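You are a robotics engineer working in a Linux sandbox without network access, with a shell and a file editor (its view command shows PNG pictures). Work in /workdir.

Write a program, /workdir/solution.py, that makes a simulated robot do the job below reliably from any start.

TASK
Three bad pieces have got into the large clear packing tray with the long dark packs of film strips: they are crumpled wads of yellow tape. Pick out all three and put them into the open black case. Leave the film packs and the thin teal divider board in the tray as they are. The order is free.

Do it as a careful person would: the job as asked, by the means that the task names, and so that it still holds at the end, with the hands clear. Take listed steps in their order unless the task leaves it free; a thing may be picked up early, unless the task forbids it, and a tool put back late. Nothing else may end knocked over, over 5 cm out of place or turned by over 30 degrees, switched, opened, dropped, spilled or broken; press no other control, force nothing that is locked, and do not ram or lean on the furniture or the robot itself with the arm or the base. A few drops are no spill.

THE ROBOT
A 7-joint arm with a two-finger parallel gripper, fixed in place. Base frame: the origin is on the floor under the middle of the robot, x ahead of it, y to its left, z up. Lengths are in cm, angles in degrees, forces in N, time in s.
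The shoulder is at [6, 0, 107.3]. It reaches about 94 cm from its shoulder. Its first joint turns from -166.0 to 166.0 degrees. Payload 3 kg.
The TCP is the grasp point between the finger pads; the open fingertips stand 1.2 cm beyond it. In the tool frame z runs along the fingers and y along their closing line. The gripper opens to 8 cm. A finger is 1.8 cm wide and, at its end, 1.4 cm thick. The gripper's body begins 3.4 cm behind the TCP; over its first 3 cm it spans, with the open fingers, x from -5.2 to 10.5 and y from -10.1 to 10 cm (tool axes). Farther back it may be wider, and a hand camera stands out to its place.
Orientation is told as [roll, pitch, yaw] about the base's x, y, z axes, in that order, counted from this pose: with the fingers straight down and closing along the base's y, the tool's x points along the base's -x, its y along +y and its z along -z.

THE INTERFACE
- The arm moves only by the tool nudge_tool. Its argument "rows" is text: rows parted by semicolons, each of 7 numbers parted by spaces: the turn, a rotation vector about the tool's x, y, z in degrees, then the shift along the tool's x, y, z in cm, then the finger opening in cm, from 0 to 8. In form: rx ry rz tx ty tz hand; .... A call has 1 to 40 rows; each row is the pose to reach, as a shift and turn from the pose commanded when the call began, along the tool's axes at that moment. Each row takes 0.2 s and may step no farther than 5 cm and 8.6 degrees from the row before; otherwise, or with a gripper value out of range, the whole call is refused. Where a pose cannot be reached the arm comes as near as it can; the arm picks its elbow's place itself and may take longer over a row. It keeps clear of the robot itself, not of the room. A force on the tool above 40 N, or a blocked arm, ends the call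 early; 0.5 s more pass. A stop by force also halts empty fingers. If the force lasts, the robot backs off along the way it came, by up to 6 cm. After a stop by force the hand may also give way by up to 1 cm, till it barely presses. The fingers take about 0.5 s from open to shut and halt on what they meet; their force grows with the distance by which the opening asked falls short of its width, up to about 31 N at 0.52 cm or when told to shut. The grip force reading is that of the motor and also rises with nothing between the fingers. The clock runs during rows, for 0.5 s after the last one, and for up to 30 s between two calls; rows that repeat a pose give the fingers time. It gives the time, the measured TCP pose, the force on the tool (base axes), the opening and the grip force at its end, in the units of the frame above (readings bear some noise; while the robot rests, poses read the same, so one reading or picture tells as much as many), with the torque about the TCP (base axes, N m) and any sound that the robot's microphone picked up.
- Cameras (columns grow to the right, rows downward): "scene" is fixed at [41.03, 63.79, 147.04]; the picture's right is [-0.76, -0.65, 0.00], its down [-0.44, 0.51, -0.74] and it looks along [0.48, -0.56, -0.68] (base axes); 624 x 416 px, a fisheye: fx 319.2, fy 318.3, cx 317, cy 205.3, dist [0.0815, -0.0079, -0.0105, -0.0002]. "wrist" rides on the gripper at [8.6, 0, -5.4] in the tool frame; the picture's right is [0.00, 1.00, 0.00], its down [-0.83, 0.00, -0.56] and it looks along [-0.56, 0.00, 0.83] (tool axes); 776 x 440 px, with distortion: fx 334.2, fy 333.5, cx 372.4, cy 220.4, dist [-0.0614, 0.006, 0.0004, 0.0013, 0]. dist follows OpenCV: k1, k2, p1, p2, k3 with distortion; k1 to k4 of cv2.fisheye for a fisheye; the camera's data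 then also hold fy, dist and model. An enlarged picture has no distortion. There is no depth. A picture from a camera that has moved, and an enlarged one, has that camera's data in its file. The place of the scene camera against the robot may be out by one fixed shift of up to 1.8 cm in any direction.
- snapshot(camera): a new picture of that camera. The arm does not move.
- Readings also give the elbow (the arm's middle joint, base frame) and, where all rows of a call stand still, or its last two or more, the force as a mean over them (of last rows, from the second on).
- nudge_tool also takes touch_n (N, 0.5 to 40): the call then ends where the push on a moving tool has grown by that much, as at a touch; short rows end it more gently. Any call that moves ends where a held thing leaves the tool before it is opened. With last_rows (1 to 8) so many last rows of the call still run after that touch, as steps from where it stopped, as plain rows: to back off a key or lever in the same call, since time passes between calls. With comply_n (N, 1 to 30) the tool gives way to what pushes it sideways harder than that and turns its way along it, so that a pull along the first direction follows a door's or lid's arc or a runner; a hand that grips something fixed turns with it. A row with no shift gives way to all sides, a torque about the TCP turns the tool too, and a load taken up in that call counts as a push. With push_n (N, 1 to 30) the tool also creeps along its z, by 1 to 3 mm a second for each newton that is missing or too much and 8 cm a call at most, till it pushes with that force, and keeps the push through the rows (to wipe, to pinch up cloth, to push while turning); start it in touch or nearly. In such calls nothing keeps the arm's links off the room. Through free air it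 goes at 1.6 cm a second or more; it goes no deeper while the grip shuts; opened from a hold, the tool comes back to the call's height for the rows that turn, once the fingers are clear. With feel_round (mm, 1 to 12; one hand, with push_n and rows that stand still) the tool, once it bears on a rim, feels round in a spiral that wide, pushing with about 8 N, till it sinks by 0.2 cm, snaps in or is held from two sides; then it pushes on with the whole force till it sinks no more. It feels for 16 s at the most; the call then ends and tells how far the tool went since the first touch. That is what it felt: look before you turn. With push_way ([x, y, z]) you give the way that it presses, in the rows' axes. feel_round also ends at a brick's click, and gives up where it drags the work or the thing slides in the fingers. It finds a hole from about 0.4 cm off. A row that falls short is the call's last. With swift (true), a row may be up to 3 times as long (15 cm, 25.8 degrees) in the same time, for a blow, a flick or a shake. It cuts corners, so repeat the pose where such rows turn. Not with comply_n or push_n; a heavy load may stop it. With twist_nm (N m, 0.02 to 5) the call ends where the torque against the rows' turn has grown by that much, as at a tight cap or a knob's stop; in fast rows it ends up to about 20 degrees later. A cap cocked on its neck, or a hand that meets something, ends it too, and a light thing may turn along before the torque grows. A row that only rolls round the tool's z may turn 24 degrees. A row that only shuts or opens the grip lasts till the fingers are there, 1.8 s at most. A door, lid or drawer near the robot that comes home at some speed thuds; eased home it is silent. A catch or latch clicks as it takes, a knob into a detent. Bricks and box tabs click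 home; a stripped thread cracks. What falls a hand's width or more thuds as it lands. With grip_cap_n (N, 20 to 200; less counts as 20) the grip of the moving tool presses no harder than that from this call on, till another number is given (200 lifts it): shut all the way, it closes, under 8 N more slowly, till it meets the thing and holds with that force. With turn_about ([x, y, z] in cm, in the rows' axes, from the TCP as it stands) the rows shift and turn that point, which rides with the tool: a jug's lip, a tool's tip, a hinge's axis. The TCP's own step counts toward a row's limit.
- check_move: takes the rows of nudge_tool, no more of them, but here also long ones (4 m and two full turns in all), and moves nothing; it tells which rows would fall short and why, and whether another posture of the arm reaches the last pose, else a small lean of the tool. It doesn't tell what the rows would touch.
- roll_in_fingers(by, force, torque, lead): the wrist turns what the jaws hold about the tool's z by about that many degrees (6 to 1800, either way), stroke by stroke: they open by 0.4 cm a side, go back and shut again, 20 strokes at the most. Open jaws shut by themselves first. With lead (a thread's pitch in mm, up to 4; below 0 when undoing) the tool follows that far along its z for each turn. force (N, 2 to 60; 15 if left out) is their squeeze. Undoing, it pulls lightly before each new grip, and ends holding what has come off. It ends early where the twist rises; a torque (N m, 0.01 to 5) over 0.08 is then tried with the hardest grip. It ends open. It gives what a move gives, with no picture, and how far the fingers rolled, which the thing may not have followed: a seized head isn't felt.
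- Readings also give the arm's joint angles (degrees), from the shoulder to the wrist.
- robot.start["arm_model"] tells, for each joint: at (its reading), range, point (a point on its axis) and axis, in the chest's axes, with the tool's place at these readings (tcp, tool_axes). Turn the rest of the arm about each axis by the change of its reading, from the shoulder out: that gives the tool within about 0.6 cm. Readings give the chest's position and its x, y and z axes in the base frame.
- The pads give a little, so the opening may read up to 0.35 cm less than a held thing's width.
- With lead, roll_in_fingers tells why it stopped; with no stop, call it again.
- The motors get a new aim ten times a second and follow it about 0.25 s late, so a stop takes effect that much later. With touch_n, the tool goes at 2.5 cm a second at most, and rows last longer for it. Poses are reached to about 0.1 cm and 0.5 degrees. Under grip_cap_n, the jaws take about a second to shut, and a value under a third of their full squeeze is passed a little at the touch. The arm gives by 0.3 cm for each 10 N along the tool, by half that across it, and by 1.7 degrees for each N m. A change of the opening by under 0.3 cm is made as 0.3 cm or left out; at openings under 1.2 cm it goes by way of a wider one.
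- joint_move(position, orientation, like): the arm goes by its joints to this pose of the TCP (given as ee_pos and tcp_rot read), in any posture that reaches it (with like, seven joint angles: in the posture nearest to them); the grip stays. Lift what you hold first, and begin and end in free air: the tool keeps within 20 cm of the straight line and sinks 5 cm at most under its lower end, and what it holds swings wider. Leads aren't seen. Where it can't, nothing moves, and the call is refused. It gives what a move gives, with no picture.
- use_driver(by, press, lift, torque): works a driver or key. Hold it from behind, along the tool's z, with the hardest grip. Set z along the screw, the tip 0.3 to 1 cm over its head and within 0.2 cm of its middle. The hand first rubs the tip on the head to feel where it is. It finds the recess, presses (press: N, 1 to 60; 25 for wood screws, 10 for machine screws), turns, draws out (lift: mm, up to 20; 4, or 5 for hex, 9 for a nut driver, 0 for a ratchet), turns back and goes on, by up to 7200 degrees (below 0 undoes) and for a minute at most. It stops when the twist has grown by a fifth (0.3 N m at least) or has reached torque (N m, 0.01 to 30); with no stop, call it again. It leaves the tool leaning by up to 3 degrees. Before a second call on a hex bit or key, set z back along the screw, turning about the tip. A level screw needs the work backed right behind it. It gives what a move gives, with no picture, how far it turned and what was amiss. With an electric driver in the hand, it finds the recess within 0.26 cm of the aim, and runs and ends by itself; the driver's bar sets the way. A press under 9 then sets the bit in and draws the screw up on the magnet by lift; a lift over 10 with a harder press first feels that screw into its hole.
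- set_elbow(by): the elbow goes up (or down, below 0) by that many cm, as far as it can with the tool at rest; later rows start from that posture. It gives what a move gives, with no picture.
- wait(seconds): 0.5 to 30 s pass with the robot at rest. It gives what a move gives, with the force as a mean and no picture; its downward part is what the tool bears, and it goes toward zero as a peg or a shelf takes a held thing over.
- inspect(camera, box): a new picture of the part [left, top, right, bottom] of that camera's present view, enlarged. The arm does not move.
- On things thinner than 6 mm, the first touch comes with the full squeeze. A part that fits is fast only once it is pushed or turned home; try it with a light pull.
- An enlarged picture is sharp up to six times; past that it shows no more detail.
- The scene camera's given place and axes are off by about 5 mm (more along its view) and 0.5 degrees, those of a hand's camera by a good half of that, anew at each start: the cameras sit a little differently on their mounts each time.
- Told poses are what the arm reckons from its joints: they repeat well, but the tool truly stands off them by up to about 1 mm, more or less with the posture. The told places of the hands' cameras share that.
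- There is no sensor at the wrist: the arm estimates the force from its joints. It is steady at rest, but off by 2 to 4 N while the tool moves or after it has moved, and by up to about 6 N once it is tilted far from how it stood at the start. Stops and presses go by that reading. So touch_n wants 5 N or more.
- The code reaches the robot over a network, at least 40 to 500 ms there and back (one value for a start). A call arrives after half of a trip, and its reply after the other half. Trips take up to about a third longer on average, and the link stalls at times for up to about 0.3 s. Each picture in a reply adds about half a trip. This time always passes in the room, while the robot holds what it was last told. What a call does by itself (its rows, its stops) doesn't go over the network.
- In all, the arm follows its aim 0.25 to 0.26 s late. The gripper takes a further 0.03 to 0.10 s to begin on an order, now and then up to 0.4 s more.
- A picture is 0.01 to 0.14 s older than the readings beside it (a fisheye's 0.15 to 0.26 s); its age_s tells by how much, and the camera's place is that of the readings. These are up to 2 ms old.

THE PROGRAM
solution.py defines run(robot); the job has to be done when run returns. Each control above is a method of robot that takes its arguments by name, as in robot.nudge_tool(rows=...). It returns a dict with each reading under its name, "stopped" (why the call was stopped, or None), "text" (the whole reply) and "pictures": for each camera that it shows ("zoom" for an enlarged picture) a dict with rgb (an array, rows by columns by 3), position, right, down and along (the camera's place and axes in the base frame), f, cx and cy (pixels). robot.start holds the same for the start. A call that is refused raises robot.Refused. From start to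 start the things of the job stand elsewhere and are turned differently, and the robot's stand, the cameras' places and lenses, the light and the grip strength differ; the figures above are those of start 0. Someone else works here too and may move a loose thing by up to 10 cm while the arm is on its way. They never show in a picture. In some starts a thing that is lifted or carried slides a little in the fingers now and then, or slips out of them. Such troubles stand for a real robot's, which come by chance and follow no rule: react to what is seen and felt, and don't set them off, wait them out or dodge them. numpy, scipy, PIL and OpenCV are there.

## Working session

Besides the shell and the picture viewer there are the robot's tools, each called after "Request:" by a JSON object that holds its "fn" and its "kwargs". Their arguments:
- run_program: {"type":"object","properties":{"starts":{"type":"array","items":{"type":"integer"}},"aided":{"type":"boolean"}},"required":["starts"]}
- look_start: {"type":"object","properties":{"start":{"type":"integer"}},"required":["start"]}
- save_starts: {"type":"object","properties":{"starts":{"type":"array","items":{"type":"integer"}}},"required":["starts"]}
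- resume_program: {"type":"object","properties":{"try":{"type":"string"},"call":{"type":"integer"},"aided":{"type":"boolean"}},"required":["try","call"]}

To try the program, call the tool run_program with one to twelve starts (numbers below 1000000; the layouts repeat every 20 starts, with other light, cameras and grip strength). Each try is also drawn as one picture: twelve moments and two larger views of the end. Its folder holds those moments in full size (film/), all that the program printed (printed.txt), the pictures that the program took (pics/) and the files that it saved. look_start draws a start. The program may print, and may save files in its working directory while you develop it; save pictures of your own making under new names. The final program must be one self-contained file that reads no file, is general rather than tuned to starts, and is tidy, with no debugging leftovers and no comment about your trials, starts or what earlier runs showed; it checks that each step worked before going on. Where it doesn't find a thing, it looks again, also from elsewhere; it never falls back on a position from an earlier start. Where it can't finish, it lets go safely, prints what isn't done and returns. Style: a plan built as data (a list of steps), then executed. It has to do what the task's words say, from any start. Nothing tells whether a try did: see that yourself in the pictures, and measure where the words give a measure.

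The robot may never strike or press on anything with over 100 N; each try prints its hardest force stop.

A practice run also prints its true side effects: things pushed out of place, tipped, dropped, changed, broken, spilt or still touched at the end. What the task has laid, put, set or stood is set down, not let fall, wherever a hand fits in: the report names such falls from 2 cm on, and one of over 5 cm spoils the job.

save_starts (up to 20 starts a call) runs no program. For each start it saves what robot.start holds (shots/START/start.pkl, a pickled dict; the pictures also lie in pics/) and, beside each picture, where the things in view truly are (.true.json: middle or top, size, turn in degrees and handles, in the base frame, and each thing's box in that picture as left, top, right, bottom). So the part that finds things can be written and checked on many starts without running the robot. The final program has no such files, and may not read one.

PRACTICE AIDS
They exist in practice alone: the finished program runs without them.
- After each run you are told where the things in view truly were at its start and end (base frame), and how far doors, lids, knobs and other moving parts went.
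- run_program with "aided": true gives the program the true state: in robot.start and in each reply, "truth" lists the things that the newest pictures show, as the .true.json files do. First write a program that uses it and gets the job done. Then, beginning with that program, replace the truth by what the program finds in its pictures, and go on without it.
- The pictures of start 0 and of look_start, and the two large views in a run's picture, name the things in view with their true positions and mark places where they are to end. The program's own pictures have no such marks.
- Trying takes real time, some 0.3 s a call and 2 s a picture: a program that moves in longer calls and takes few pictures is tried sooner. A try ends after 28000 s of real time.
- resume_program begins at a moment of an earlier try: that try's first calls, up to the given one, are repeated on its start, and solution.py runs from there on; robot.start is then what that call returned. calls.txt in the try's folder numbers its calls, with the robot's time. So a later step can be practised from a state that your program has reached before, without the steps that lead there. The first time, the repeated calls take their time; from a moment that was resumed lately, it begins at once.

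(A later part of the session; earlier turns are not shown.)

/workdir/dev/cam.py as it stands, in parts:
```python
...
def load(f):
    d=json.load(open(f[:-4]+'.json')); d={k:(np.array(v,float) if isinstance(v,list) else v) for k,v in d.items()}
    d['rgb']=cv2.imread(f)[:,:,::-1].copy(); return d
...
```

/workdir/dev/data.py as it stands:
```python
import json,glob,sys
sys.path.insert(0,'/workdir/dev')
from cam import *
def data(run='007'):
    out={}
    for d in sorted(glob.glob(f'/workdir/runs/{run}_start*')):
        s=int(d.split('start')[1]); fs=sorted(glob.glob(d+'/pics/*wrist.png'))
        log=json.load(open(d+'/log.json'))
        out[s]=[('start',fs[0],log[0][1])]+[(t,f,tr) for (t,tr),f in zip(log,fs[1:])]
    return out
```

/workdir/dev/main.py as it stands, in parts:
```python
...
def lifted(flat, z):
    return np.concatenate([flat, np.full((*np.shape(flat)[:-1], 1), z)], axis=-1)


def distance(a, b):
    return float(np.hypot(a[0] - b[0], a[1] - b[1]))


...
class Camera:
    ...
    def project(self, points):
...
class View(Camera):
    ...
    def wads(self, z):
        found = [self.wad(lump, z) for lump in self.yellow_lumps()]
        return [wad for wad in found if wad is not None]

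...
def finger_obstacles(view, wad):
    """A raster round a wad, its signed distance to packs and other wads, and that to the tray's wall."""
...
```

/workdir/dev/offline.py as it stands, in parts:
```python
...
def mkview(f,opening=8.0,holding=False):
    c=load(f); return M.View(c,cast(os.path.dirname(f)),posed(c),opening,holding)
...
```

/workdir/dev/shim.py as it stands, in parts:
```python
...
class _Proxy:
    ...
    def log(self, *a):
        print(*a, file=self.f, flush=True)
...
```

```bash
cd /workdir/runs && sed 's/level.*counted/counted/; s/stopped in row/stop/; s/the force on the tool changed.*/touch/' 012_start132/log.txt | cut -c1-175 | awk '/== pick up wad 1/{c=1} c' | head -112 | grep -v snapshot
```

```text
== pick up wad 1
18 t23 rows 3  [61.44, 36.06, 80.11] [0.0, -0.1, 119.8] w 5.1 F [-0.1, -0.8, 0.8] 
19 t27 rows 21 T [61.52, 36.07, 76.12] [0.1, 0.2, 120.1] w 5.08 F [-0.3, 0.9, 0.5] stop 16: touch
20 t28 rows 1  [61.45, 36.03, 76.42] [0.1, 0.2, 120.1] w 5.1 F [0.5, 0.8, -0.2] 
22 t30 rows 2  [61.43, 36.04, 76.42] [0.0, -0.2, 120.2] w 3.37 F [0.1, 0.7, 0.2] 
24 t32 rows 8  [61.38, 36.09, 87.03] [0.1, -0.1, 120.2] w 3.32 F [-0.1, -0.7, -1.6] 
   counted 0 spot None grasp ([61.46, 36.06, 76.05, 120.0, 0.0, 0.0], 3.49)
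== carry wad 1 to the case
25 t38 rows 28  [85.15, 18.99, 87.07] [14.2, -0.3, -44.9] w 3.32 F [0.6, 1.5, 0.5] 
   counted 0 spot [3.57, 2.39, 77.24, -90.0, 0.0, 14.0] grasp ([61.46, 36.06, 76.05, 120.0, 0.0, 0.0], 3.49)
== set wad 1 down in the case
27 t40 rows 2  [85.06, 19.01, 85.25] [14.0, 0.3, -45.2] w 3.32 F [0.5, 0.5, 0.8] 
28 t46 rows 27 T [85.19, 19.08, 77.29] [13.8, -0.1, -45.2] w 3.32 F [0.4, 2.4, 0.6] 
29 t47 rows 2  [85.19, 19.07, 77.28] [13.8, -0.1, -45.2] w 4.93 F [0.4, 2.2, 0.7] 
30 t49 rows 7  [85.16, 19.03, 87.01] [13.8, -0.1, -45.2] w 4.93 F [-0.5, 0.7, 0.0] 
   counted 0 spot [3.57, 2.39, 77.24, -90.0, 0.0, 14.0] grasp ([61.46, 36.06, 76.05, 120.0, 0.0, 0.0], 3.49)
== see wad 1 in the case
31 t56 rows 31  [80.09, 19.08, 96.09] [0.0, 22.0, 135.1] w 8.01 F [0.5, 1.2, 0.0] 
   counted 1 spot [3.57, 2.39, 77.24, -90.0, 0.0, 14.0] grasp ([61.46, 36.06, 76.05, 120.0, 0.0, 0.0], 3.49)
== find wad 2
33 t60 rows 15  [46.99, 37.81, 90.22] [0.0, 22.1, 135.1] w 8.01 F [0.7, 0.7, -0.1] 
35 t61 rows 4  [50.97, 33.98, 87.01] [-0.4, -0.1, 130.0] w 5.81 F [-0.5, 0.8, -0.6] 
36 t62 rows 3  [50.98, 33.87, 82.49] [0.3, 0.1, 130.0] w 5.81 F [-0.2, 0.4, 0.4] 
   counted 1 spot [3.57, 2.39, 77.24, -90.0, 0.0, 14.0] grasp ([51.0, 33.92, 76.24, 130.0, 0.0, 0.0], 4.23)
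== pick up wad 2
38 t64 rows 2  [50.99, 33.94, 80.35] [0.1, -0.2, 130.0] w 5.81 F [0.4, 0.5, 0.6] 
39 t68 rows 22 T [51.05, 33.92, 76.13] [0.1, -0.2, 130.0] w 5.79 F [-0.3, 0.2, 1.3] stop 17: touch
40 t68 rows 1  [50.94, 33.97, 76.41] [-0.2, 0.4, 130.0] w 5.81 F [0.5, 0.8, -1.2] 
42 t70 rows 2  [50.94, 33.98, 76.4] [-0.2, 0.4, 130.0] w 4.07 F [0.7, 0.6, -1.1] 
44 t72 rows 8  [50.96, 33.94, 87.08] [-0.2, 0.4, 129.9] w 4.07 F [-0.3, -0.1, -1.0] 
   counted 1 spot [3.57, 2.39, 77.24, -90.0, 0.0, 14.0] grasp ([51.0, 33.92, 76.24, 130.0, 0.0, 0.0], 4.23)
== carry wad 2 to the case
45 t79 rows 30  [80.74, 13.51, 86.88] [-14.0, -7.7, -44.2] w 4.09 F [-0.3, -0.4, -2.3] 
   counted 1 spot [-3.57, 1.59, 77.56, -90.0, -8.0, -14.0] grasp ([51.0, 33.92, 76.24, 130.0, 0.0, 0.0], 4.23)
== set wad 2 down in the case
47 t80 rows 2  [80.73, 13.48, 85.36] [-14.1, -8.3, -44.6] w 4.09 F [0.0, 0.3, -1.7] 
48 t86 rows 27 T [80.7, 13.46, 77.49] [-14.0, -7.8, -44.7] w 4.09 F [0.2, 0.6, -0.3] 
49 t88 rows 2  [80.7, 13.46, 77.49] [-14.0, -7.8, -44.7] w 5.7 F [0.0, 0.6, -0.1] 
50 t90 rows 7  [80.67, 13.51, 87.11] [-13.9, -7.8, -44.6] w 5.7 F [-0.5, 0.9, -2.4] 
   counted 1 spot [-3.57, 1.59, 77.56, -90.0, -8.0, -14.0] grasp ([51.0, 33.92, 76.24, 130.0, 0.0, 0.0], 4.23)
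== see wad 2 in the case
51 t96 rows 31  [80.11, 19.02, 95.98] [0.3, 21.9, 135.8] w 8.01 F [-0.9, 0.7, -1.1] 
   counted 2 spot [-3.57, 1.59, 77.56, -90.0, -8.0, -14.0] grasp ([51.0, 33.92, 76.24, 130.0, 0.0, 0.0], 4.23)
== find wad 3
53 t101 rows 21  [40.07, 54.86, 90.15] [-0.3, 22.3, 135.3] w 8.01 F [0.7, 0.9, -0.6] 
55 t104 rows 4  [43.72, 51.08, 86.93] [-0.3, -0.2, 140.3] w 4.91 F [0.4, 1.1, 0.1] 
56 t106 rows 3  [43.88, 50.86, 82.5] [0.3, 0.0, 139.9] w 4.91 F [-0.2, 1.0, 1.2] 
   counted 2 spot [-3.57, 1.59, 77.56, -90.0, -8.0, -14.0] grasp ([43.81, 50.91, 76.2, 140.0, 0.0, 0.0], 3.33)
== pick up wad 3
58 t107 rows 2  [43.68, 50.89, 80.29] [0.3, 0.0, 139.9] w 4.91 F [-0.3, 0.4, -0.3] 
59 t110 rows 21 T [43.89, 50.95, 76.41] [-0.1, 0.2, 139.9] w 4.91 F [0.0, 0.6, 0.5] stop 15: touch
60 t111 rows 1  [43.75, 50.96, 76.7] [-0.4, -0.2, 140.4] w 4.91 F [0.7, 0.9, -1.1] 
62 t113 rows 2  [43.76, 50.94, 76.69] [-0.3, -0.2, 140.4] w 3.45 F [0.8, 0.7, -1.0] 
64 t115 rows 8  [43.73, 50.93, 87.06] [-0.3, -0.2, 140.4] w 3.43 F [0.1, 0.6, -0.9] 
   counted 2 spot [-3.57, 1.59, 77.56, -90.0, -8.0, -14.0] grasp ([43.81, 50.91, 76.2, 140.0, 0.0, 0.0], 3.33)
== carry wad 3 to the case
65 t118 rows 23  [66.44, 32.98, 87.12] [-7.0, 8.0, 137.5] w 0.0 F [-0.4, 1.4, -0.9] stop 12: the held thing left the tool; the commanded pose is
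!! Setback('the wad slipped out of the fingers')
   counted 2 spot [3.57, -3.19, 77.95, 90.0, 16.0, -14.0] grasp ([43.81, 50.91, 76.2, 140.0, 0.0, 0.0], 3.33)
== survey the table
   counted 2 spot [3.57, -3.19, 77.95, 90.0, 16.0, -14.0] grasp ([43.81, 50.91, 76.2, 140.0, 0.0, 0.0], 3.33)
== look into the case
66 t121 rows 9  [80.07, 19.11, 96.03] [-0.1, 21.9, 134.8] w 7.92 F [0.0, 1.2, -1.5] 
   counted 2 spot [3.57, -3.19, 77.95, 90.0, 16.0, -14.0] grasp ([43.81, 50.91, 76.2, 140.0, 0.0, 0.0], 3.33)
== find wad 3
68 t126 rows 18  [40.9, 35.39, 112.94] [-0.2, 16.0, 45.5] w 7.92 F [0.0, -0.1, -1.5] 
70 t129 rows 11  [63.96, 21.51, 112.76] [0.0, 16.2, 20.4] w 7.92 F [0.2, 0.4, -0.8] 
72 t132 rows 10  [69.9, 32.93, 90.29] [-0.2, 22.0, -31.0] w 7.92 F [0.1, -1.4, 0.3] 
74 t134 rows 11  [64.59, 35.84, 87.03] [0.3, -0.3, 30.1] w 5.52 F [0.1, -0.2, 0.1] 
75 t136 rows 3  [64.59, 35.79, 82.43] [-0.2, -0.1, 29.9] w 5.52 F [-0.5, 0.1, 0.0] 
   counted 2 spot [3.57, -3.19, 77.95, 90.0, 16.0, -14.0] grasp ([64.63, 35.86, 76.54, 30.0, 0.0, 0.0], 3.92)
== pick up wad 3
77 t137 rows 2  [64.68, 35.86, 80.66] [-0.2, -0.1, 30.0] w 5.52 F [0.0, 0.2, 0.2] 
78 t139 rows 22 T [64.71, 35.82, 79.23] [-0.2, 0.4, 29.9] w 5.54 F [-0.1, 0.0, 0.4] stop 7: touch
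79 t140 rows 17 T [64.71, 35.86, 79.23] [-0.1, 0.4, 29.9] w 5.52 F [-1.2, -0.1, 1.8] stop 2: touch
!! Setback('the fingers did not get down beside the wad')
   counted 2 spot [3.57, -3.19, 77.95, 90.0, 16.0, -14.0] grasp ([64.63, 35.86, 76.54, 30.0, 0.0, 0.0], 3.92)
== survey the table
   counted 2 spot [3.57, -3.19, 77.95, 90.0, 16.0, -14.0] grasp ([64.63, 35.86, 76.54, 30.0, 0.0, 0.0], 3.92)
== look into the case
80 t142 rows 6  [64.61, 35.8, 86.97] [-0.1, 0.4, 29.9] w 5.52 F [-0.9, 0.9, 0.2] 
81 t146 rows 18  [80.15, 19.02, 96.08] [-0.1, 22.0, 135.2] w 8.01 F [-0.3, 2.2, -0.6] 
   counted 2 spot [3.57, -3.19, 77.95, 90.0, 16.0, -14.0] grasp ([64.63, 35.86, 76.54, 30.0, 0.0, 0.0], 3.92)
== find wad 3
83 t151 rows 18  [40.96, 35.53, 112.9] [0.0, 15.8, 45.5] w 8.01 F [-0.6, 0.2, -2.0] 
85 t154 rows 11  [63.88, 21.47, 112.83] [0.2, 16.3, 20.4] w 8.01 F [0.6, 0.3, -0.7] 
87 t156 rows 10  [70.06, 32.72, 90.28] [-0.1, 21.7, -31.3] w 8.01 F [0.7, -1.3, 0.5] 
89 t159 rows 6  [64.73, 35.95, 87.09] [0.2, 0.2, -59.8] w 5.5 F [-0.1, 1.3, 0.1] 
90 t160 rows 3  [64.67, 35.89, 82.49] [0.0, 0.1, -60.2] w 5.5 F [-0.5, 0.6, 0.2] 
```

View /workdir/runs/012_start132/film.png

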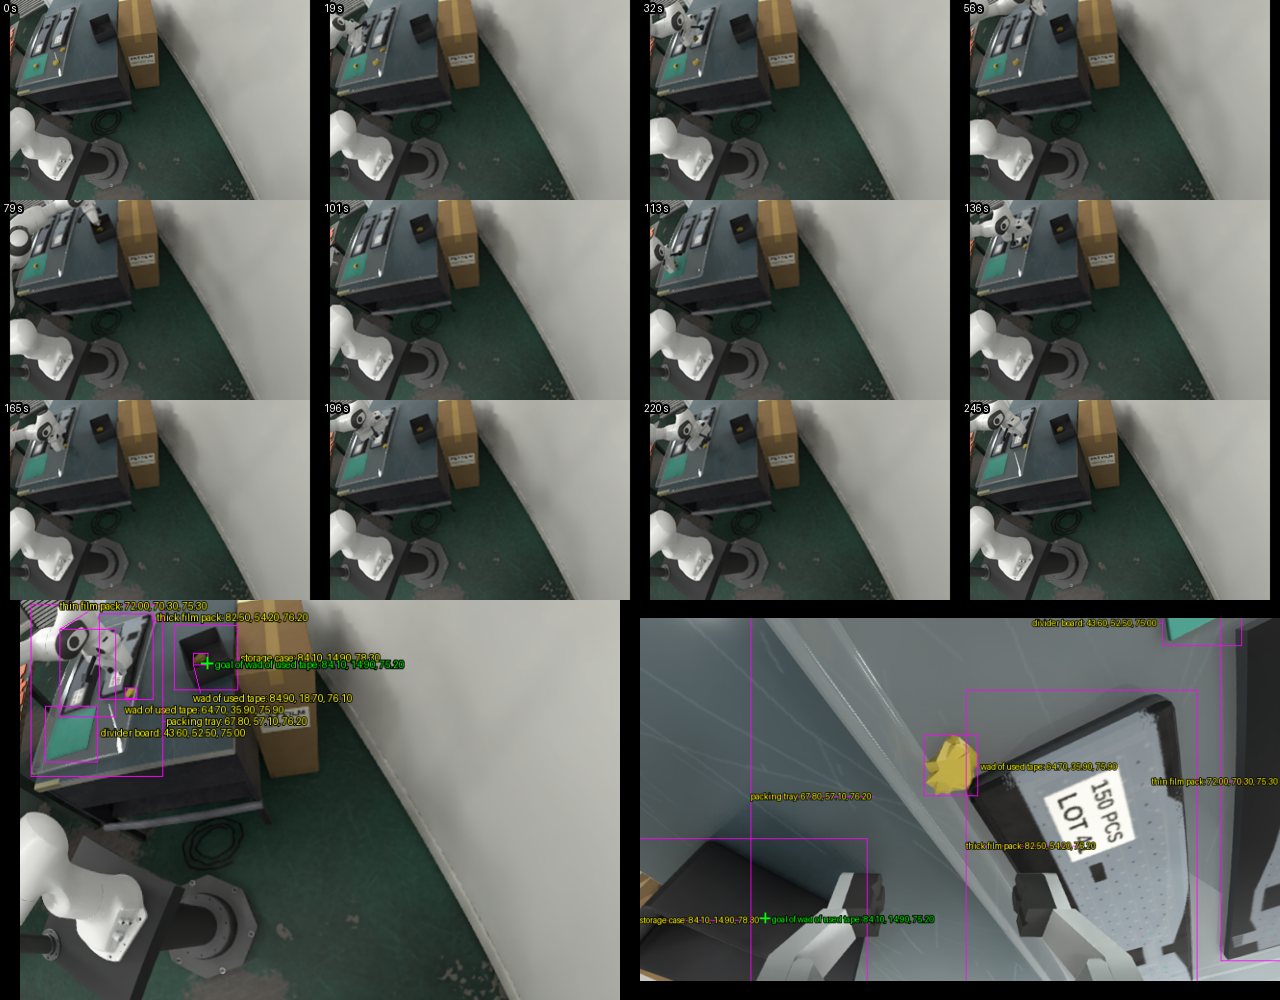

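```bash
cd /workdir && grep -B4 -A1 '!!' runs/012_start125/log.txt | sed 's/level.*grasp/grasp/; s/stopped in row/stop/; s/the force on the tool changed.*/touch/' | cut -c1-130; cat > dev/t12.py <<'E'
from offline import *
import re
def before_fail(d,n):
    fs=sorted(glob.glob(d+'/pics/*wrist.png'))[1:]; k=-1; out=[]
    for l in open(d+'/log.txt'):
        if l.rstrip().endswith('snapshot'): k+=1
        if l.startswith('!!') and 'get down' in l: out.append(fs[k-1])
    return out[:n]
ims=[]
for f in before_fail('/workdir/runs/012_start125',2)+before_fail('/workdir/runs/012_start132',1):
    v=mkview(f); ws=v.wads(76.0); w=min(ws,key=lambda w:M.distance(w.centre,v.eye)); print(w.centre)
    grid,things,wall=M.finger_obstacles(v,w)
    uv=cv2.resize(v.project(M.lifted(grid.points,76.7)).astype(np.float32),None,fx=3,fy=3)
    im=cv2.remap(load(f)['rgb'][:,:,::-1].copy(),uv[...,0],uv[...,1],1)
    things,wall=[cv2.resize(x,None,fx=3,fy=3) for x in (things,wall)]
    im[abs(things)<.07]=(0,0,255); im[abs(wall)<.07]=(255,0,0); ims.append(im)
cv2.imwrite('a.png',np.hstack(ims))
E
cd dev; python t12.py
```

```text
== pick up wad 1
18 t30 rows 3  [58.34, 32.38, 80.41] [0.2, 0.1, 120.0] w 5.1 F [0.3, -2.5, 0.0] 
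19 t33 rows 22 T [58.49, 32.46, 77.14] [-0.4, 0.0, 120.2] w 5.08 F [0.1, -0.5, 1.9] stop 14: touch
20 t35 rows 11 T [58.51, 32.46, 77.09] [-0.3, -0.2, 120.2] w 5.08 F [-0.8, -0.9, 4.3] stop 4: touch
!! Setback('the fingers did not get down beside the wad')
   grasp ([58.41, 32.45, 76.29, 120.0, 0.0, 0.0], 3.51)
--
== pick up wad 1
29 t51 rows 2  [48.05, 30.42, 80.78] [0.3, 0.1, 139.8] w 5.9 F [1.0, -0.6, -1.4] 
30 t54 rows 22 T [48.06, 30.43, 78.15] [-0.2, 0.0, 139.8] w 5.9 F [0.0, -0.5, 0.1] stop 11: touch
31 t55 rows 13 T [48.06, 30.44, 78.13] [-0.5, 0.1, 139.8] w 5.9 F [1.4, -0.8, 0.4] stop 3: touch
!! Setback('the fingers did not get down beside the wad')
   grasp ([48.05, 30.36, 76.6, 140.0, 0.0, 0.0], 4.31)
[58.59 32.56 76.  ]
[48.05 30.36 76.  ]
[64.64 35.84 76.  ]
```

View /workdir/dev/a.png

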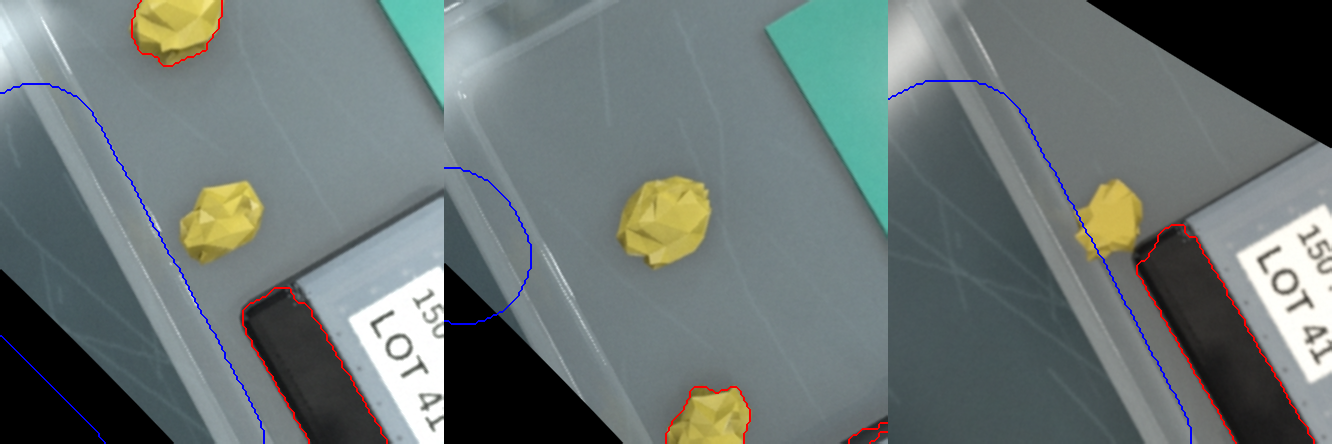

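```bash
cd /workdir; ls; ls dev; wc -l dev/main.py; cat dev/main.py
```

```text
dev
pics
runs
shots
solution.py
start0
a.png
base.py
cam.py
data.py
fails.py
last.py
m_scene0.png
m_scene1.png
m_wrist0.png
m_wrist1.png
main.py
mo.py
mont.py
offline.py
shim.py
t1.py
t10.py
t11.py
t12.py
t2.py
t3.py
t4.py
t5.py
t6.py
t7.py
t8.py
t9.py
913 dev/main.py
"""Move the three wads of yellow tape from the packing tray into the black case.

Everything is found with the wrist camera. Lengths are in cm, angles in degrees.
A pose is [x, y, z, yaw, pitch, roll] of the TCP in the base frame; a positive
pitch leans the fingers toward the camera's side of the hand.
"""
from collections import Counter, namedtuple
from itertools import combinations, product

import cv2
import numpy as np
from scipy import ndimage
from scipy.spatial.transform import Rotation

WADS = 3
PATIENCE = 5                # how often one step may fail before the job is given up

# The robot
FINGERS_DOWN = np.diag([-1.0, 1.0, -1.0])
CAMERA_MOUNT = np.array([8.6, 0.0, -5.4])
WRIST_BACK, WRIST_ASIDE = 20.7, 8.8     # the wrist's centre, seen from the TCP
ARM_LENGTH = 71.2           # shoulder to wrist, a little short of full stretch
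YAW_RANGE = (-95, 185)      # tool yaw against the arm's heading that the last joint allows
FULL_OPEN = 8.0
FINGERTIP = 1.2
HAND_BOXES = [              # x, y and z spans in the tool frame
    ((-1.9, 1.9), (-10.1, 10.1), (-6.2, -3.4)),     # body
    ((-3.0, 3.0), (-10.4, 10.4), (-9.0, -6.2)),     # body, farther back
    ((-5.2, -2.6), (-2.6, 2.6), (-9.0, -4.5)),      # housing opposite the camera
    ((7.6, 10.6), (-2.0, 2.0), (-9.0, -5.0)),       # camera
]
MAX_ROWS = 40
TRAVEL_PACE, FEEL_PACE, TURN_PACE = 2.6, 0.3, 6.0   # per row
TOUCH_N = 6.0

# The work
WAD_SPAN = (2.4, 7.5)       # what a wad may measure, seen from above
WAD_AREA = (4.0, 21.0)
WAD_HEIGHT = 2.6
CASE_SPAN = (9.0, 32.0)     # what the case may measure
CASE_WALL = 0.4
TRAY_WALL = 2.6             # width of the tray's sloping wall, seen from above
FINGER_PLAY = 0.8           # between a wad and each open finger
FINGER_ROOM = 0.7           # between the open fingers and anything else
WALL_MARGIN = 0.7           # between the hand and the case's walls
MAX_FALL = 4.0
LOOK_HEIGHT, LOOK_PITCH = 23.0, 22.0
# Places to survey from: heading against the first sighting, and the camera's radius.
STATIONS = [(8, 43), (-17, 55), (-42, 46), (35, 46), (-70, 42), (62, 42), (-10, 32), (-100, 40)]

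Wad = namedtuple("Wad", "centre outline ray area")
Case = namedtuple("Case", "x y yaw length width rim")       # the rim's outer edge
Grasp = namedtuple("Grasp", "pose opening width")
Spot = namedtuple("Spot", "along across height turn pitch roll")    # in the case's frame
Step = namedtuple("Step", "label action until needs_free_hand")


class Setback(Exception):
    """A step did not work out."""


# ---------------------------------------------------------------- geometry

def heading(point):
    return np.degrees(np.arctan2(point[1], point[0]))


def direction(angle):
    return np.array([np.cos(np.radians(angle)), np.sin(np.radians(angle))])


def plane_axes(angle):
    return np.array([direction(angle), direction(angle + 90)])


def tool_axes(yaw, pitch, roll):
    return Rotation.from_euler("ZYX", [yaw, pitch, roll], degrees=True).as_matrix() @ FINGERS_DOWN


def to_base(pose, points):
    """Points of the tool frame, in the base frame."""
    return pose[:3] + points @ tool_axes(*pose[3:]).T


def unwound(yaw, point):
    """The same yaw, counted within the turn that the last joint makes at this point."""
    lowest = heading(point) + np.mean(YAW_RANGE) - 180
    return (yaw - lowest) % 360 + lowest


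def yaw_allowed(yaw, point):
    return YAW_RANGE[0] <= unwound(yaw, point) - heading(point) <= YAW_RANGE[1]


def make_pose(position, yaw, pitch=0.0, roll=0.0):
    return np.array([*position, unwound(yaw, position), pitch, roll], float)


def camera_pose(eye, yaw, pitch):
    """The pose that puts the camera at eye."""
    return make_pose(eye - tool_axes(yaw, pitch, 0) @ CAMERA_MOUNT, yaw, pitch)


def at_height(pose, z):
    return np.array([*pose[:2], z, *pose[3:]])


def lifted(flat, z):
    return np.concatenate([flat, np.full((*np.shape(flat)[:-1], 1), z)], axis=-1)


def distance(a, b):
    return float(np.hypot(a[0] - b[0], a[1] - b[1]))


def meeting_point(ray_a, ray_b):
    """Where two rays (origin, unit direction) come closest, and the gap left there."""
    (a, u), (b, v) = ray_a, ray_b
    s, t = np.linalg.lstsq(np.column_stack([u, -v]), b - a, rcond=None)[0]
    return (a + s * u + b + t * v) / 2, np.linalg.norm(a + s * u - b - t * v)


def box_skin(spans, spacing=0.8):
    """Points on a box's sides and on the face that looks along the fingers."""
    ticks = [np.linspace(low, high, int(np.ceil((high - low) / spacing)) + 1) for low, high in spans]
    points = np.array(list(product(*ticks)))
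    return points[np.isin(points[:, 0], spans[0]) | np.isin(points[:, 1], spans[1])
                  | (points[:, 2] == spans[2][1])]


HAND_BODY = np.vstack([box_skin(spans) for spans in HAND_BOXES])


def finger_points(opening, side, grow=0.0):
    """Points round one finger, in the tool frame."""
    sections = [(FINGERTIP + grow, 1.1), (0.0, 1.4), (-1.7, 2.0), (-3.4, 2.6)]
    return np.array([(x, side * (opening / 2 + y), z) for z, thick in sections
                     for x in (-0.9 - grow, 0.0, 0.9 + grow) for y in (-grow, thick + grow)])


def held_wad_points(width):
    """Points on the lower half of a wad between the fingers, in the tool frame."""
    around, below = np.meshgrid(np.radians(np.arange(0, 360, 30)), np.radians([0, 30, 60, 90]))
    ball = np.stack([np.cos(around) * np.cos(below), np.sin(around) * np.cos(below), np.sin(below)], -1)
    return ball.reshape(-1, 3) * [2.6, width / 2, WAD_HEIGHT / 2] + [0, 0, 0.3]


class Grid:
    """A level square raster about a centre, its rows and columns turned by yaw."""

    def __init__(self, centre, half, cell, yaw=0.0):
        self.centre, self.half, self.cell, self.axes = np.array(centre[:2]), half, cell, plane_axes(yaw)
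        ticks = np.arange(-half, half + cell / 2, cell)
        self.local = np.stack(np.meshgrid(ticks, ticks, indexing="ij"), -1)
        self.points = self.centre + self.local @ self.axes

    def read(self, raster, points):
        index = np.rint(((points - self.centre) @ self.axes.T + self.half) / self.cell).astype(int)
        index = np.clip(index, 0, len(raster) - 1)
        return raster[index[..., 0], index[..., 1]]

    def gap_to(self, mask):
        return ndimage.distance_transform_edt(~mask) * self.cell if mask.any() else np.full(mask.shape, 99.0)

    def opened(self, mask, radius):
        """The mask without its parts that are thinner than a disc of this radius."""
        return self.gap_to(self.gap_to(~mask) > radius) <= radius

    def patches(self, mask):
        labels, count = ndimage.label(mask)
        return [labels == k for k in range(1, count + 1)]


# ---------------------------------------------------------------- pictures

class Camera:
    """Where a picture of the wrist camera was taken from, and through which lens."""

    def __init__(self, picture):
        self.eye = np.array(picture["position"], float)
        self.axes = np.array([picture["right"], picture["down"], picture["along"]], float)
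        self.lens = np.array([[picture["f"], 0, picture["cx"]],
                              [0, picture.get("fy", picture["f"]), picture["cy"]], [0, 0, 1]], float)
        self.dist = np.array(picture.get("dist", np.zeros(5)), float)

    def project(self, points):
        local = (points - self.eye) @ self.axes.T
        x, y = (local[..., k] / np.maximum(local[..., 2], 1e-3) for k in (0, 1))
        k1, k2, p1, p2, k3 = self.dist
        r2 = np.minimum(x * x + y * y, 4.0)
        radial = 1 + r2 * (k1 + r2 * (k2 + r2 * k3))
        bent = np.stack([x * (radial + 2 * p1 * y + 2 * p2 * x) + p2 * r2,
                         y * (radial + 2 * p1 * y + 2 * p2 * x) + p1 * r2], -1)
        pixels = bent * np.diag(self.lens)[:2] + self.lens[:2, 2]
        return np.where((local[..., 2:] > 0.5) & (r2[..., None] < 4.0), pixels, -1000.0)

    def rays(self, pixels):
        flat = cv2.undistortPoints(np.array(pixels, float).reshape(-1, 1, 2), self.lens, self.dist)
        rays = lifted(flat.reshape(-1, 2), 1.0) @ self.axes
        return rays / np.linalg.norm(rays, axis=1, keepdims=True)

    def on_level(self, rays, z):
        return self.eye + rays * ((z - self.eye[2]) / np.minimum(rays[..., 2:], -0.05))

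    def sample(self, points, *layers):
        """The layers' values where these points appear; zero outside the picture."""
        pixels = self.project(points)
        return [ndimage.map_coordinates(layer, [pixels[..., 1], pixels[..., 0]],
                                        order=0 if layer.dtype == bool else 1) for layer in layers]


def colour_cast(picture, pose, opening):
    """The colour that the grey fingers have in a picture, at unit brightness."""
    fingers = np.array([(0.9, side * (opening / 2 + y), z) for side in (-1, 1)
                        for y in np.linspace(0.5, 1.3, 7) for z in np.linspace(-1.6, 0.4, 13)])
    channels = cv2.split(cv2.blur(picture["rgb"].astype(np.float32) + 1, (5, 5)))
    greys = np.array(Camera(picture).sample(to_base(pose, fingers), *channels))
    return np.median(greys / np.maximum(greys.mean(axis=0), 1), axis=1)


class View(Camera):
    """A picture with its colour classes, and the part of it that the hand leaves clear."""

    def __init__(self, picture, cast, pose, opening, holding):
        super().__init__(picture)
        rgb = (picture["rgb"] / cast).astype(np.float32)
        sharp, soft = cv2.GaussianBlur(rgb, (0, 0), 0.9), cv2.GaussianBlur(rgb, (0, 0), 2.2)
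        hue, self.saturation, value = cv2.split(cv2.cvtColor(sharp / 255, cv2.COLOR_RGB2HSV))
        self.yellow = (hue > 41.5) & (hue < 70) & (self.saturation > 0.33) & (value > 0.16)
        self.grey = sharp.mean(axis=2)
        # The table, the floor and the cardboard are all greener than the case.
        logs = np.log(soft + 4)
        self.green = logs[..., 1] - (logs[..., 0] + logs[..., 2]) / 2
        self.black = (self.green < 0.007) & (soft.mean(axis=2) < 68)

        parts = [finger_points(opening, side, grow=0.6) for side in (-1, 1)]
        if holding:
            parts.append(np.array(list(product((-3.3, 3.3), (-opening / 2, opening / 2), (-1.5, 1.7)))))
        hidden = np.zeros(self.grey.shape, np.uint8)
        for part in parts:
            pixels = np.rint(self.project(to_base(pose, part))).astype(np.int32)
            cv2.fillConvexPoly(hidden, cv2.convexHull(pixels), 1)
        self.clear = np.pad(hidden[2:-2, 2:-2] == 0, 2)

    def yellow_lumps(self):
        """Rays round each strongly yellow lump that is wholly in view."""
        lumps = []
        labels, _ = ndimage.label(ndimage.binary_opening(self.yellow, np.ones((3, 3))))
        for k, box in enumerate(ndimage.find_objects(labels), 1):
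            box = tuple(slice(max(s.start - 3, 0), s.stop + 3) for s in box)
            blob = ndimage.binary_fill_holes(labels[box] == k)
            whole = self.clear[box][ndimage.binary_dilation(blob, iterations=2)].all()
            if not whole or blob.sum() < 80 or np.percentile(self.saturation[box][blob], 75) < 0.45:
                continue
            for lump in split_at_necks(blob):
                rows, columns = np.nonzero(lump)
                hull = cv2.convexHull(np.column_stack([columns + box[1].start, rows + box[0].start]))
                lumps.append(self.rays(hull))
        return lumps

    def wad(self, lump, z):
        """The lump as a wad lying at height z, or None if it has not a wad's size and shape."""
        outline = self.on_level(lump, z)[:, :2].astype(np.float32)
        narrow, wide = sorted(cv2.minAreaRect(outline)[1])
        if not (WAD_SPAN[0] < narrow and wide < WAD_SPAN[1] and wide < 2 * narrow):
            return None
        moments = cv2.moments(outline)
        centre = np.array([moments["m10"] / moments["m00"], moments["m01"] / moments["m00"], z])
        ray = (self.eye, (centre - self.eye) / np.linalg.norm(centre - self.eye))
        return Wad(centre, outline - centre[:2], ray, moments["m00"])

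    def wads(self, z):
        found = [self.wad(lump, z) for lump in self.yellow_lumps()]
        return [wad for wad in found if wad is not None]

    def lump_ray(self, lump):
        middle = (lump.min(axis=0) + lump.max(axis=0)) / 2
        return self.eye, middle / np.linalg.norm(middle)


def split_at_necks(blob):
    """Part a blob into the round lumps that touch in it."""
    depth = ndimage.distance_transform_edt(blob)
    cores, count = ndimage.label(depth > 0.68 * depth.max(), np.ones((3, 3)))
    nearest = cores[tuple(ndimage.distance_transform_edt(cores == 0, return_indices=True)[1])]
    return [blob & (nearest == k) for k in range(1, count + 1)]


def wad_level(views):
    """The height of the wads' middles, from lumps that match between views; None if in doubt."""
    heights = []
    sightings = [(view, lump) for view in views for lump in view.yellow_lumps()]
    for (view_a, a), (view_b, b) in combinations(sightings, 2):
        ray_a, ray_b = view_a.lump_ray(a), view_b.lump_ray(b)
        if view_a is view_b or ray_a[1] @ ray_b[1] > np.cos(np.radians(10)):
            continue
        point, gap = meeting_point(ray_a, ray_b)
        if gap < 1.0 and point[2] < min(view_a.eye[2], view_b.eye[2]) - 12:
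            wad_a, wad_b = view_a.wad(a, point[2]), view_b.wad(b, point[2])
            if wad_a and wad_b and 0.6 < wad_a.area / wad_b.area < 1.67:
                heights.append(point[2])
    groups = [[z for z in heights if abs(z - height) < 1.2] for height in heights]
    best = max(groups, key=len, default=[])
    return float(np.median(best)) if len(best) >= 2 else None


def black_boxes(views, z):
    """Middles of the case-sized patches that are black in every view, the best seen first."""
    grid = Grid((0, 0), 110, 0.5)
    seen, black = np.sum([view.sample(lifted(grid.points, z), view.clear, view.black & view.clear)
                          for view in views], axis=0)
    found = []
    for patch in grid.patches(grid.opened((seen > 0) & (black == seen), 3.0)):
        middle, area = grid.points[patch].mean(axis=0), patch.sum() * grid.cell ** 2
        if CASE_SPAN[0] ** 2 < area < CASE_SPAN[1] ** 2 and 32 < np.linalg.norm(middle) < 105:
            found.append((seen[patch].mean() * min(area, 200), middle))
    return [middle for _, middle in sorted(found, key=lambda entry: -entry[0])]


def case_outline(view, near, rim):
    """The rectangle round the black patch nearest to a place, seen from above; None without one."""
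    grid = Grid(near, 28, 0.2)
    black, = view.sample(lifted(grid.points, rim), view.black & view.clear)
    solid = grid.opened(ndimage.binary_fill_holes(ndimage.binary_closing(black, iterations=3)), 2.2)
< truncated lines 360-641 >
...self.loose else "no wad is in sight")
        self.bearing = heading(np.mean(self.loose, axis=0))

    def centre_on_case(self, place, rim, yaws):
        """Look down on the case, moving over it till its rim fits; gives the view and the fit."""
        for _ in range(4):
            view = self.look_down(place, rim, yaws)
            outline = case_outline(view, place, rim)
            if outline is None:
                break
            if self.case:
                outline = outline._replace(length=self.case.length, width=self.case.width)
            fit = fit_rim(view, outline, resize=not self.case)
            if fit and distance(fit, place) < 4:
                return view, fit
            place, yaws = outline[:2], (outline.yaw - 90, outline.yaw + 90)
        return None, None

    def measure_case(self, place):
        """The case's opening and the height of its rim, from two views above it; None on failure."""
        guess = self.level + 6
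        _, rough = self.centre_on_case(place, guess, [heading(place) + 135])
        if rough is None:
            return None
        fits, rays = [], []
        for side in (-1, 1):
            eye = rough[:2] + side * rough.length / 4 * direction(rough.yaw)
            view = self.look_down(eye, guess, (rough.yaw - 90, rough.yaw + 90))
            outline = case_outline(view, rough[:2], guess)
            fit = outline and fit_rim(view, outline, resize=True)
            if fit is None:
                return None
            sight = np.array([fit.x, fit.y, guess]) - view.eye
            fits.append(fit)
            rays.append((view.eye, sight / np.linalg.norm(sight)))
        (x, y, rim), gap = meeting_point(*rays)
        if gap > 0.6 or not 2 < rim - self.floor < 14:
            return None
        scale = (view.eye[2] - rim) / (view.eye[2] - guess)
        length, width = scale * np.mean([fit[3:5] for fit in fits], axis=0)
        return Case(x, y, fit.yaw, length, width, rim)

    def locate_case(self):
        """Find the case from above, at its last place first; gives the view."""
        while self.case is None and self.case_places:
            self.case = self.measure_case(self.case_places.pop(0))
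        if self.case is None:
            raise Setback("none of the black things is an open case")
        yaws = (self.case.yaw - 90, self.case.yaw + 90)
        view, fit = self.centre_on_case(self.case[:2], self.case.rim, yaws)
        if fit is None:
            for place in black_boxes(list(self.sweep(STATIONS[:4])), self.level + 2.5):
                view, fit = self.centre_on_case(place, self.case.rim, yaws)
                if fit:
                    break
            else:
                raise Setback("the case is no longer in sight")
        self.case = fit
        return view

    def inspect_case(self):
        """Bring the case's place, the wads in it and their count up to date."""
        view = self.locate_case()
        grid = Grid(self.case, self.case.length / 2 + 1, 0.15, self.case.yaw)
        yellow, = view.sample(lifted(grid.points, self.level), view.yellow & view.clear)
        yellow = grid.opened(ndimage.binary_fill_holes(yellow), 0.4) & in_case(self.case, grid.points)
        self.contents = grid.local[yellow]
        areas = [lump.sum() * grid.cell ** 2 for patch in grid.patches(yellow) for lump in split_at_necks(patch)]
        self.counted = sum(int(np.ceil(area / WAD_AREA[1])) for area in areas if area > WAD_AREA[0])
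        self.done = min(self.counted, WADS - len(self.loose) - self.arm.holding)

    # -------- planning

    def case_relief(self):
        """A height map of the case with its walls and contents, widened by the margins."""
        grid = Grid(self.case, self.case.length / 2 + 4, 0.2, self.case.yaw)
        filled = np.zeros(grid.local.shape[:2], bool)
        filled[tuple(np.rint((self.contents.T + grid.half) / grid.cell).astype(int))] = True
        relief = np.where(grid.gap_to(filled) < 0.35, self.floor + WAD_HEIGHT, self.floor)
        wall = in_case(self.case, grid.points, WALL_MARGIN) & ~in_case(self.case, grid.points, -CASE_WALL - WALL_MARGIN)
        return grid, np.where(wall, self.rim, relief)

    def plan_grasp(self, view, wad):
        """The grasp across a narrow side of the wad that leaves the fingers and the hand most room."""
        near, things, wall = finger_obstacles(view, wad)
        grid, relief = self.case_relief()
        options = []
        for yaw, pitch in product(range(0, 360, 10), (0, 15, -15, 28, -28)):
            spread = wad.outline @ direction(yaw + 90)
            width = np.ptp(spread)
            middle = wad.centre[:2] + (spread.max() + spread.min()) / 2 * direction(yaw + 90)
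            pose = make_pose(lifted(middle, wad.centre[2] + 0.3), yaw, pitch)
            axes, opening = tool_axes(yaw, pitch, 0), min(width + 2 * FINGER_PLAY, FULL_OPEN)
            if not yaw_allowed(yaw, middle) or self.arm.overreach(pose[:3] - [0, 0, 0.5], axes) > 0:
                continue
            body = to_base(pose, HAND_BODY)
            if (grid.read(relief, body[:, :2]) > body[:, 2] - 0.5).any():
                continue
            pads = np.array(list(product((-0.9, 0, 0.9), np.linspace(width / 2 + 0.3, opening / 2 + 1.5, 6))))
            pads = middle + np.vstack([pads, -pads]) @ plane_axes(yaw)
            cost = (width + 0.06 * abs(pitch) + 0.002 * abs(pose[3] - self.arm.pose[3])
                    + 2.0 * max(FINGER_ROOM - near.read(things, pads).min(), 0)
                    + 2.0 * np.clip(FINGER_ROOM - near.read(wall, pads).min(), 0, 2)
                    + 3.0 * sum(distance(pose, failed) < 2.5 and abs((yaw - failed[3] + 90) % 180 - 90) < 25
                                for failed in self.failed_grasps))
            options.append((cost, Grasp(pose, opening, width)))
        if not options:
            raise Setback("the hand cannot get at the wad")
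        return min(options, key=lambda option: option[0])[1]

    def plan_spot(self):
        """The pose in the case from which the wad has least far to the floor.

        The hand is longer than the case. Leaning it lets one end dip inside,
        which takes the fingers deeper than they get with the hand upright.
        """
        case, width = self.case, self.arm.opening
        grid, relief = self.case_relief()
        wad = held_wad_points(width)
        hand = np.vstack([HAND_BODY, wad] + [finger_points(width + 2 * FINGER_PLAY, side) for side in (-1, 1)])
        local = np.array(list(product(np.arange(-12, 13) * (case.length / 2 - 3.4) / 12,
                                      np.arange(-4, 5) * (case.width / 2 - 3.9) / 4)))
        places = case[:2] + local @ plane_axes(case.yaw)
        options = []
        for turn, pitch, roll in product((90, -90, 0, 180, 45, -45, 135, -135),
                                         (0, 8, -8, 16, -16, 26, -26), (0, 8, -8, 14, -14)):
            yaw = case.yaw + turn
            axes = tool_axes(yaw, pitch, roll)
            usable = self.arm.overreach(lifted(places, self.floor + 3), axes) < -0.3
            if not (yaw_allowed(yaw, case) and usable.any()) or (abs(turn) != 90 and roll):
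                continue
            points = hand @ axes.T
            points = points[points[:, 2] < self.rim - self.floor]
            height = (grid.read(relief, places[usable, None] + points[:, :2]) - points[:, 2]).max(axis=1)
            fall = height + (wad @ axes.T)[:, 2].min() - self.floor
            crowding = grid.read(relief, places[usable, None] + (wad @ axes.T)[:, :2]).mean(axis=1) - self.floor
            cost = (fall + 0.5 * crowding + 0.015 * abs(pitch) + 0.01 * abs(roll)
                    - 0.06 * np.abs(local[usable, 1]) + 0.001 * abs(unwound(yaw, case) - self.arm.pose[3]))
            k = np.argmin(cost)
            if fall[k] < MAX_FALL:
                options.append((cost[k], Spot(*local[usable][k], height[k], turn, pitch, roll)))
        if not options:
            raise Setback("the hand cannot get low enough in the case")
        return min(options, key=lambda option: option[0])[1]

    def spot_pose(self):
        spot, case = self.spot, self.case
        place = case[:2] + np.array(spot[:2]) @ plane_axes(case.yaw)
        return make_pose(lifted(place, spot.height), case.yaw + spot.turn, spot.pitch, spot.roll)

    # -------- one wad

    def find_wad(self):
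        """End with the open fingers just above the next wad, seen there a moment ago."""
        if not self.loose:
            for view in self.sweep(STATIONS):
                self.note_wads(view)
                if self.loose:
                    break
            else:
                raise Setback("no further wad is in sight")
        self.loose.sort(key=lambda place: distance(place, self.case))
        place = self.loose.pop(0)

        def nearest(view):
            wads = [wad for wad in self.loose_wads(view, place[2]) if distance(wad.centre, place) < 14]
            return min(wads, key=lambda wad: distance(wad.centre, place), default=None)

        for _ in range(5):
            above = self.look_down(place, self.level, [self.arm.pose[3]])
            wad = nearest(above)
            if wad is None:
                raise Setback("the wad is not where it was seen")
            moved, place = distance(wad.centre, place), wad.centre
            self.loose = [other for other in self.loose if distance(other, place) > 2.8]
            if moved > 3:
                continue
            self.grasp = self.plan_grasp(above, wad)
            self.travel(at_height(self.grasp.pose, place[2] + 7), self.grasp.opening)
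            again = nearest(self.arm.view())
            if again is None:
                continue
            point, gap = meeting_point(wad.ray, again.ray)
            if gap < 0.9 and abs(point[2] - place[2]) < 1.0:
                self.grasp.pose[:3] += point - place
                return
            place = point if gap < 0.9 and abs(point[2] - self.level) < 3.5 else again.centre
        raise Setback("the wad's place stays uncertain")

    def pick_up(self):
        """Feel for what the wad lies on, grip it just above that, and lift it."""
        arm, (pose, opening, width) = self.arm, self.grasp
        self.failed_grasps.append(pose)
        bottom = pose[2] - 0.3 - WAD_HEIGHT / 2 + FINGERTIP
        arm.go(at_height(pose, bottom + 4.5), pace=1.2)
        touched = arm.feel_down(at_height(pose, bottom - 1.8), bottom + 0.9)
        if not touched or arm.pose[2] > bottom + 1.2:
            raise Setback("the fingers did not get down beside the wad")
        height_error = (arm.pose[2] - FINGERTIP) - (self.level - WAD_HEIGHT / 2)
        self.picked_at = at_height(pose, arm.pose[2] + 0.3)
        arm.go(self.picked_at)
        if not arm.sees_wad_in_fingers():
            raise Setback("the wad is not between the fingers")
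        arm.grip(0.0)
        if not (1.5 < arm.opening < width + 0.8 and arm.sees_wad_in_fingers()):
            arm.grip(opening)
            raise Setback("the fingers did not close on the wad")
        self.failed_grasps.pop()
        if -1.0 < height_error < 1.7:
            self.height_errors.append(height_error)
        arm.holding = True
        self.rise()

    def carry(self):
        """End above a free spot of the case, having seen that the case still stands there."""
        stayed = False
        for _ in range(4):
            self.spot = self.plan_spot()
            self.travel(at_height(self.spot_pose(), self.travel_height))
            fit = fit_rim(self.arm.view(), self.case, resize=False)
            if stayed or (fit and distance(fit, self.case) < 0.9):
                return
            before = self.case
            self.inspect_case()
            stayed = distance(before, self.case) < 0.4
        raise Setback("the case does not stay where it was seen")

    def set_down(self):
        """Lower the wad as far as the hand goes into the case, let go, and draw back."""
        arm, pose = self.arm, self.spot_pose()
        arm.go(at_height(pose, self.rim + 3.2), pace=1.2)
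        arm.feel_down(pose, pose[2] + 0.8)
        if arm.pose[2] > pose[2] + 0.8 and arm.pose[2] > self.rim - 3:
            raise Setback("the hand met something on its way into the case")
        self.let_go()

    def let_go(self):
        self.arm.grip(min(self.arm.opening + 2 * FINGER_PLAY, FULL_OPEN))
        self.rise()

    def check_arrival(self):
        before = self.counted
        self.inspect_case()
        if self.counted <= before:
            raise Setback("the wad is not seen in the case")

    # -------- the end

    def confirm(self):
        """From high up, see that no wad is left outside the case."""
        self.loose = []
        for view in self.sweep(STATIONS[1::-1]):
            self.note_wads(view)
        if self.loose:
            raise Setback("a wad still lies outside the case")

    def give_up(self):
        """Set a held wad back where it came from and take the hand clear."""
        if self.arm.holding:
            self.travel(at_height(self.picked_at, self.picked_at[2] + 5))
            self.arm.feel_down(self.picked_at, self.picked_at[2] + 1)
            self.let_go()
        self.rise()


def build_plan():
    """The steps in order; each is passed over once `until` wads are in the case."""
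    plan = [Step("survey the table", Job.survey, np.inf, True),
            Step("look into the case", Job.inspect_case, np.inf, False)]
    for n in range(1, WADS + 1):
        plan += [Step(f"find wad {n}", Job.find_wad, n, True),
                 Step(f"pick up wad {n}", Job.pick_up, n, True),
                 Step(f"carry wad {n} to the case", Job.carry, n, False),
                 Step(f"set wad {n} down in the case", Job.set_down, n, False),
                 Step(f"see wad {n} in the case", Job.check_arrival, n, False)]
    return plan + [Step("see that no wad is left", Job.confirm, np.inf, True)]


def execute(plan, job, refused):
    """Work through the plan, taking it up again after each setback; gives the step that could not be done."""
    setbacks = Counter()
    while True:
        for step in plan:
            if job.done >= step.until or (step.needs_free_hand and job.arm.holding):
                continue
            try:
                step.action(job)
            except (Setback, refused) as setback:
                print(f"{step.label}: {setback}")
                setbacks[step.label] += 1
                if setbacks[step.label] == PATIENCE:
                    return step
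                break
        else:
            return None


def run(robot):
    job = Job(robot)
    failed = execute(build_plan(), job, robot.Refused)
    if failed is None:
        print(f"Done: {WADS} wads are in the case.")
        return
    try:
        job.give_up()
    except (Setback, robot.Refused) as setback:
        print(f"while letting go: {setback}")
    print(f"Not done: could not {failed.label}; {job.counted} of {WADS} wads were seen in the case.")
```

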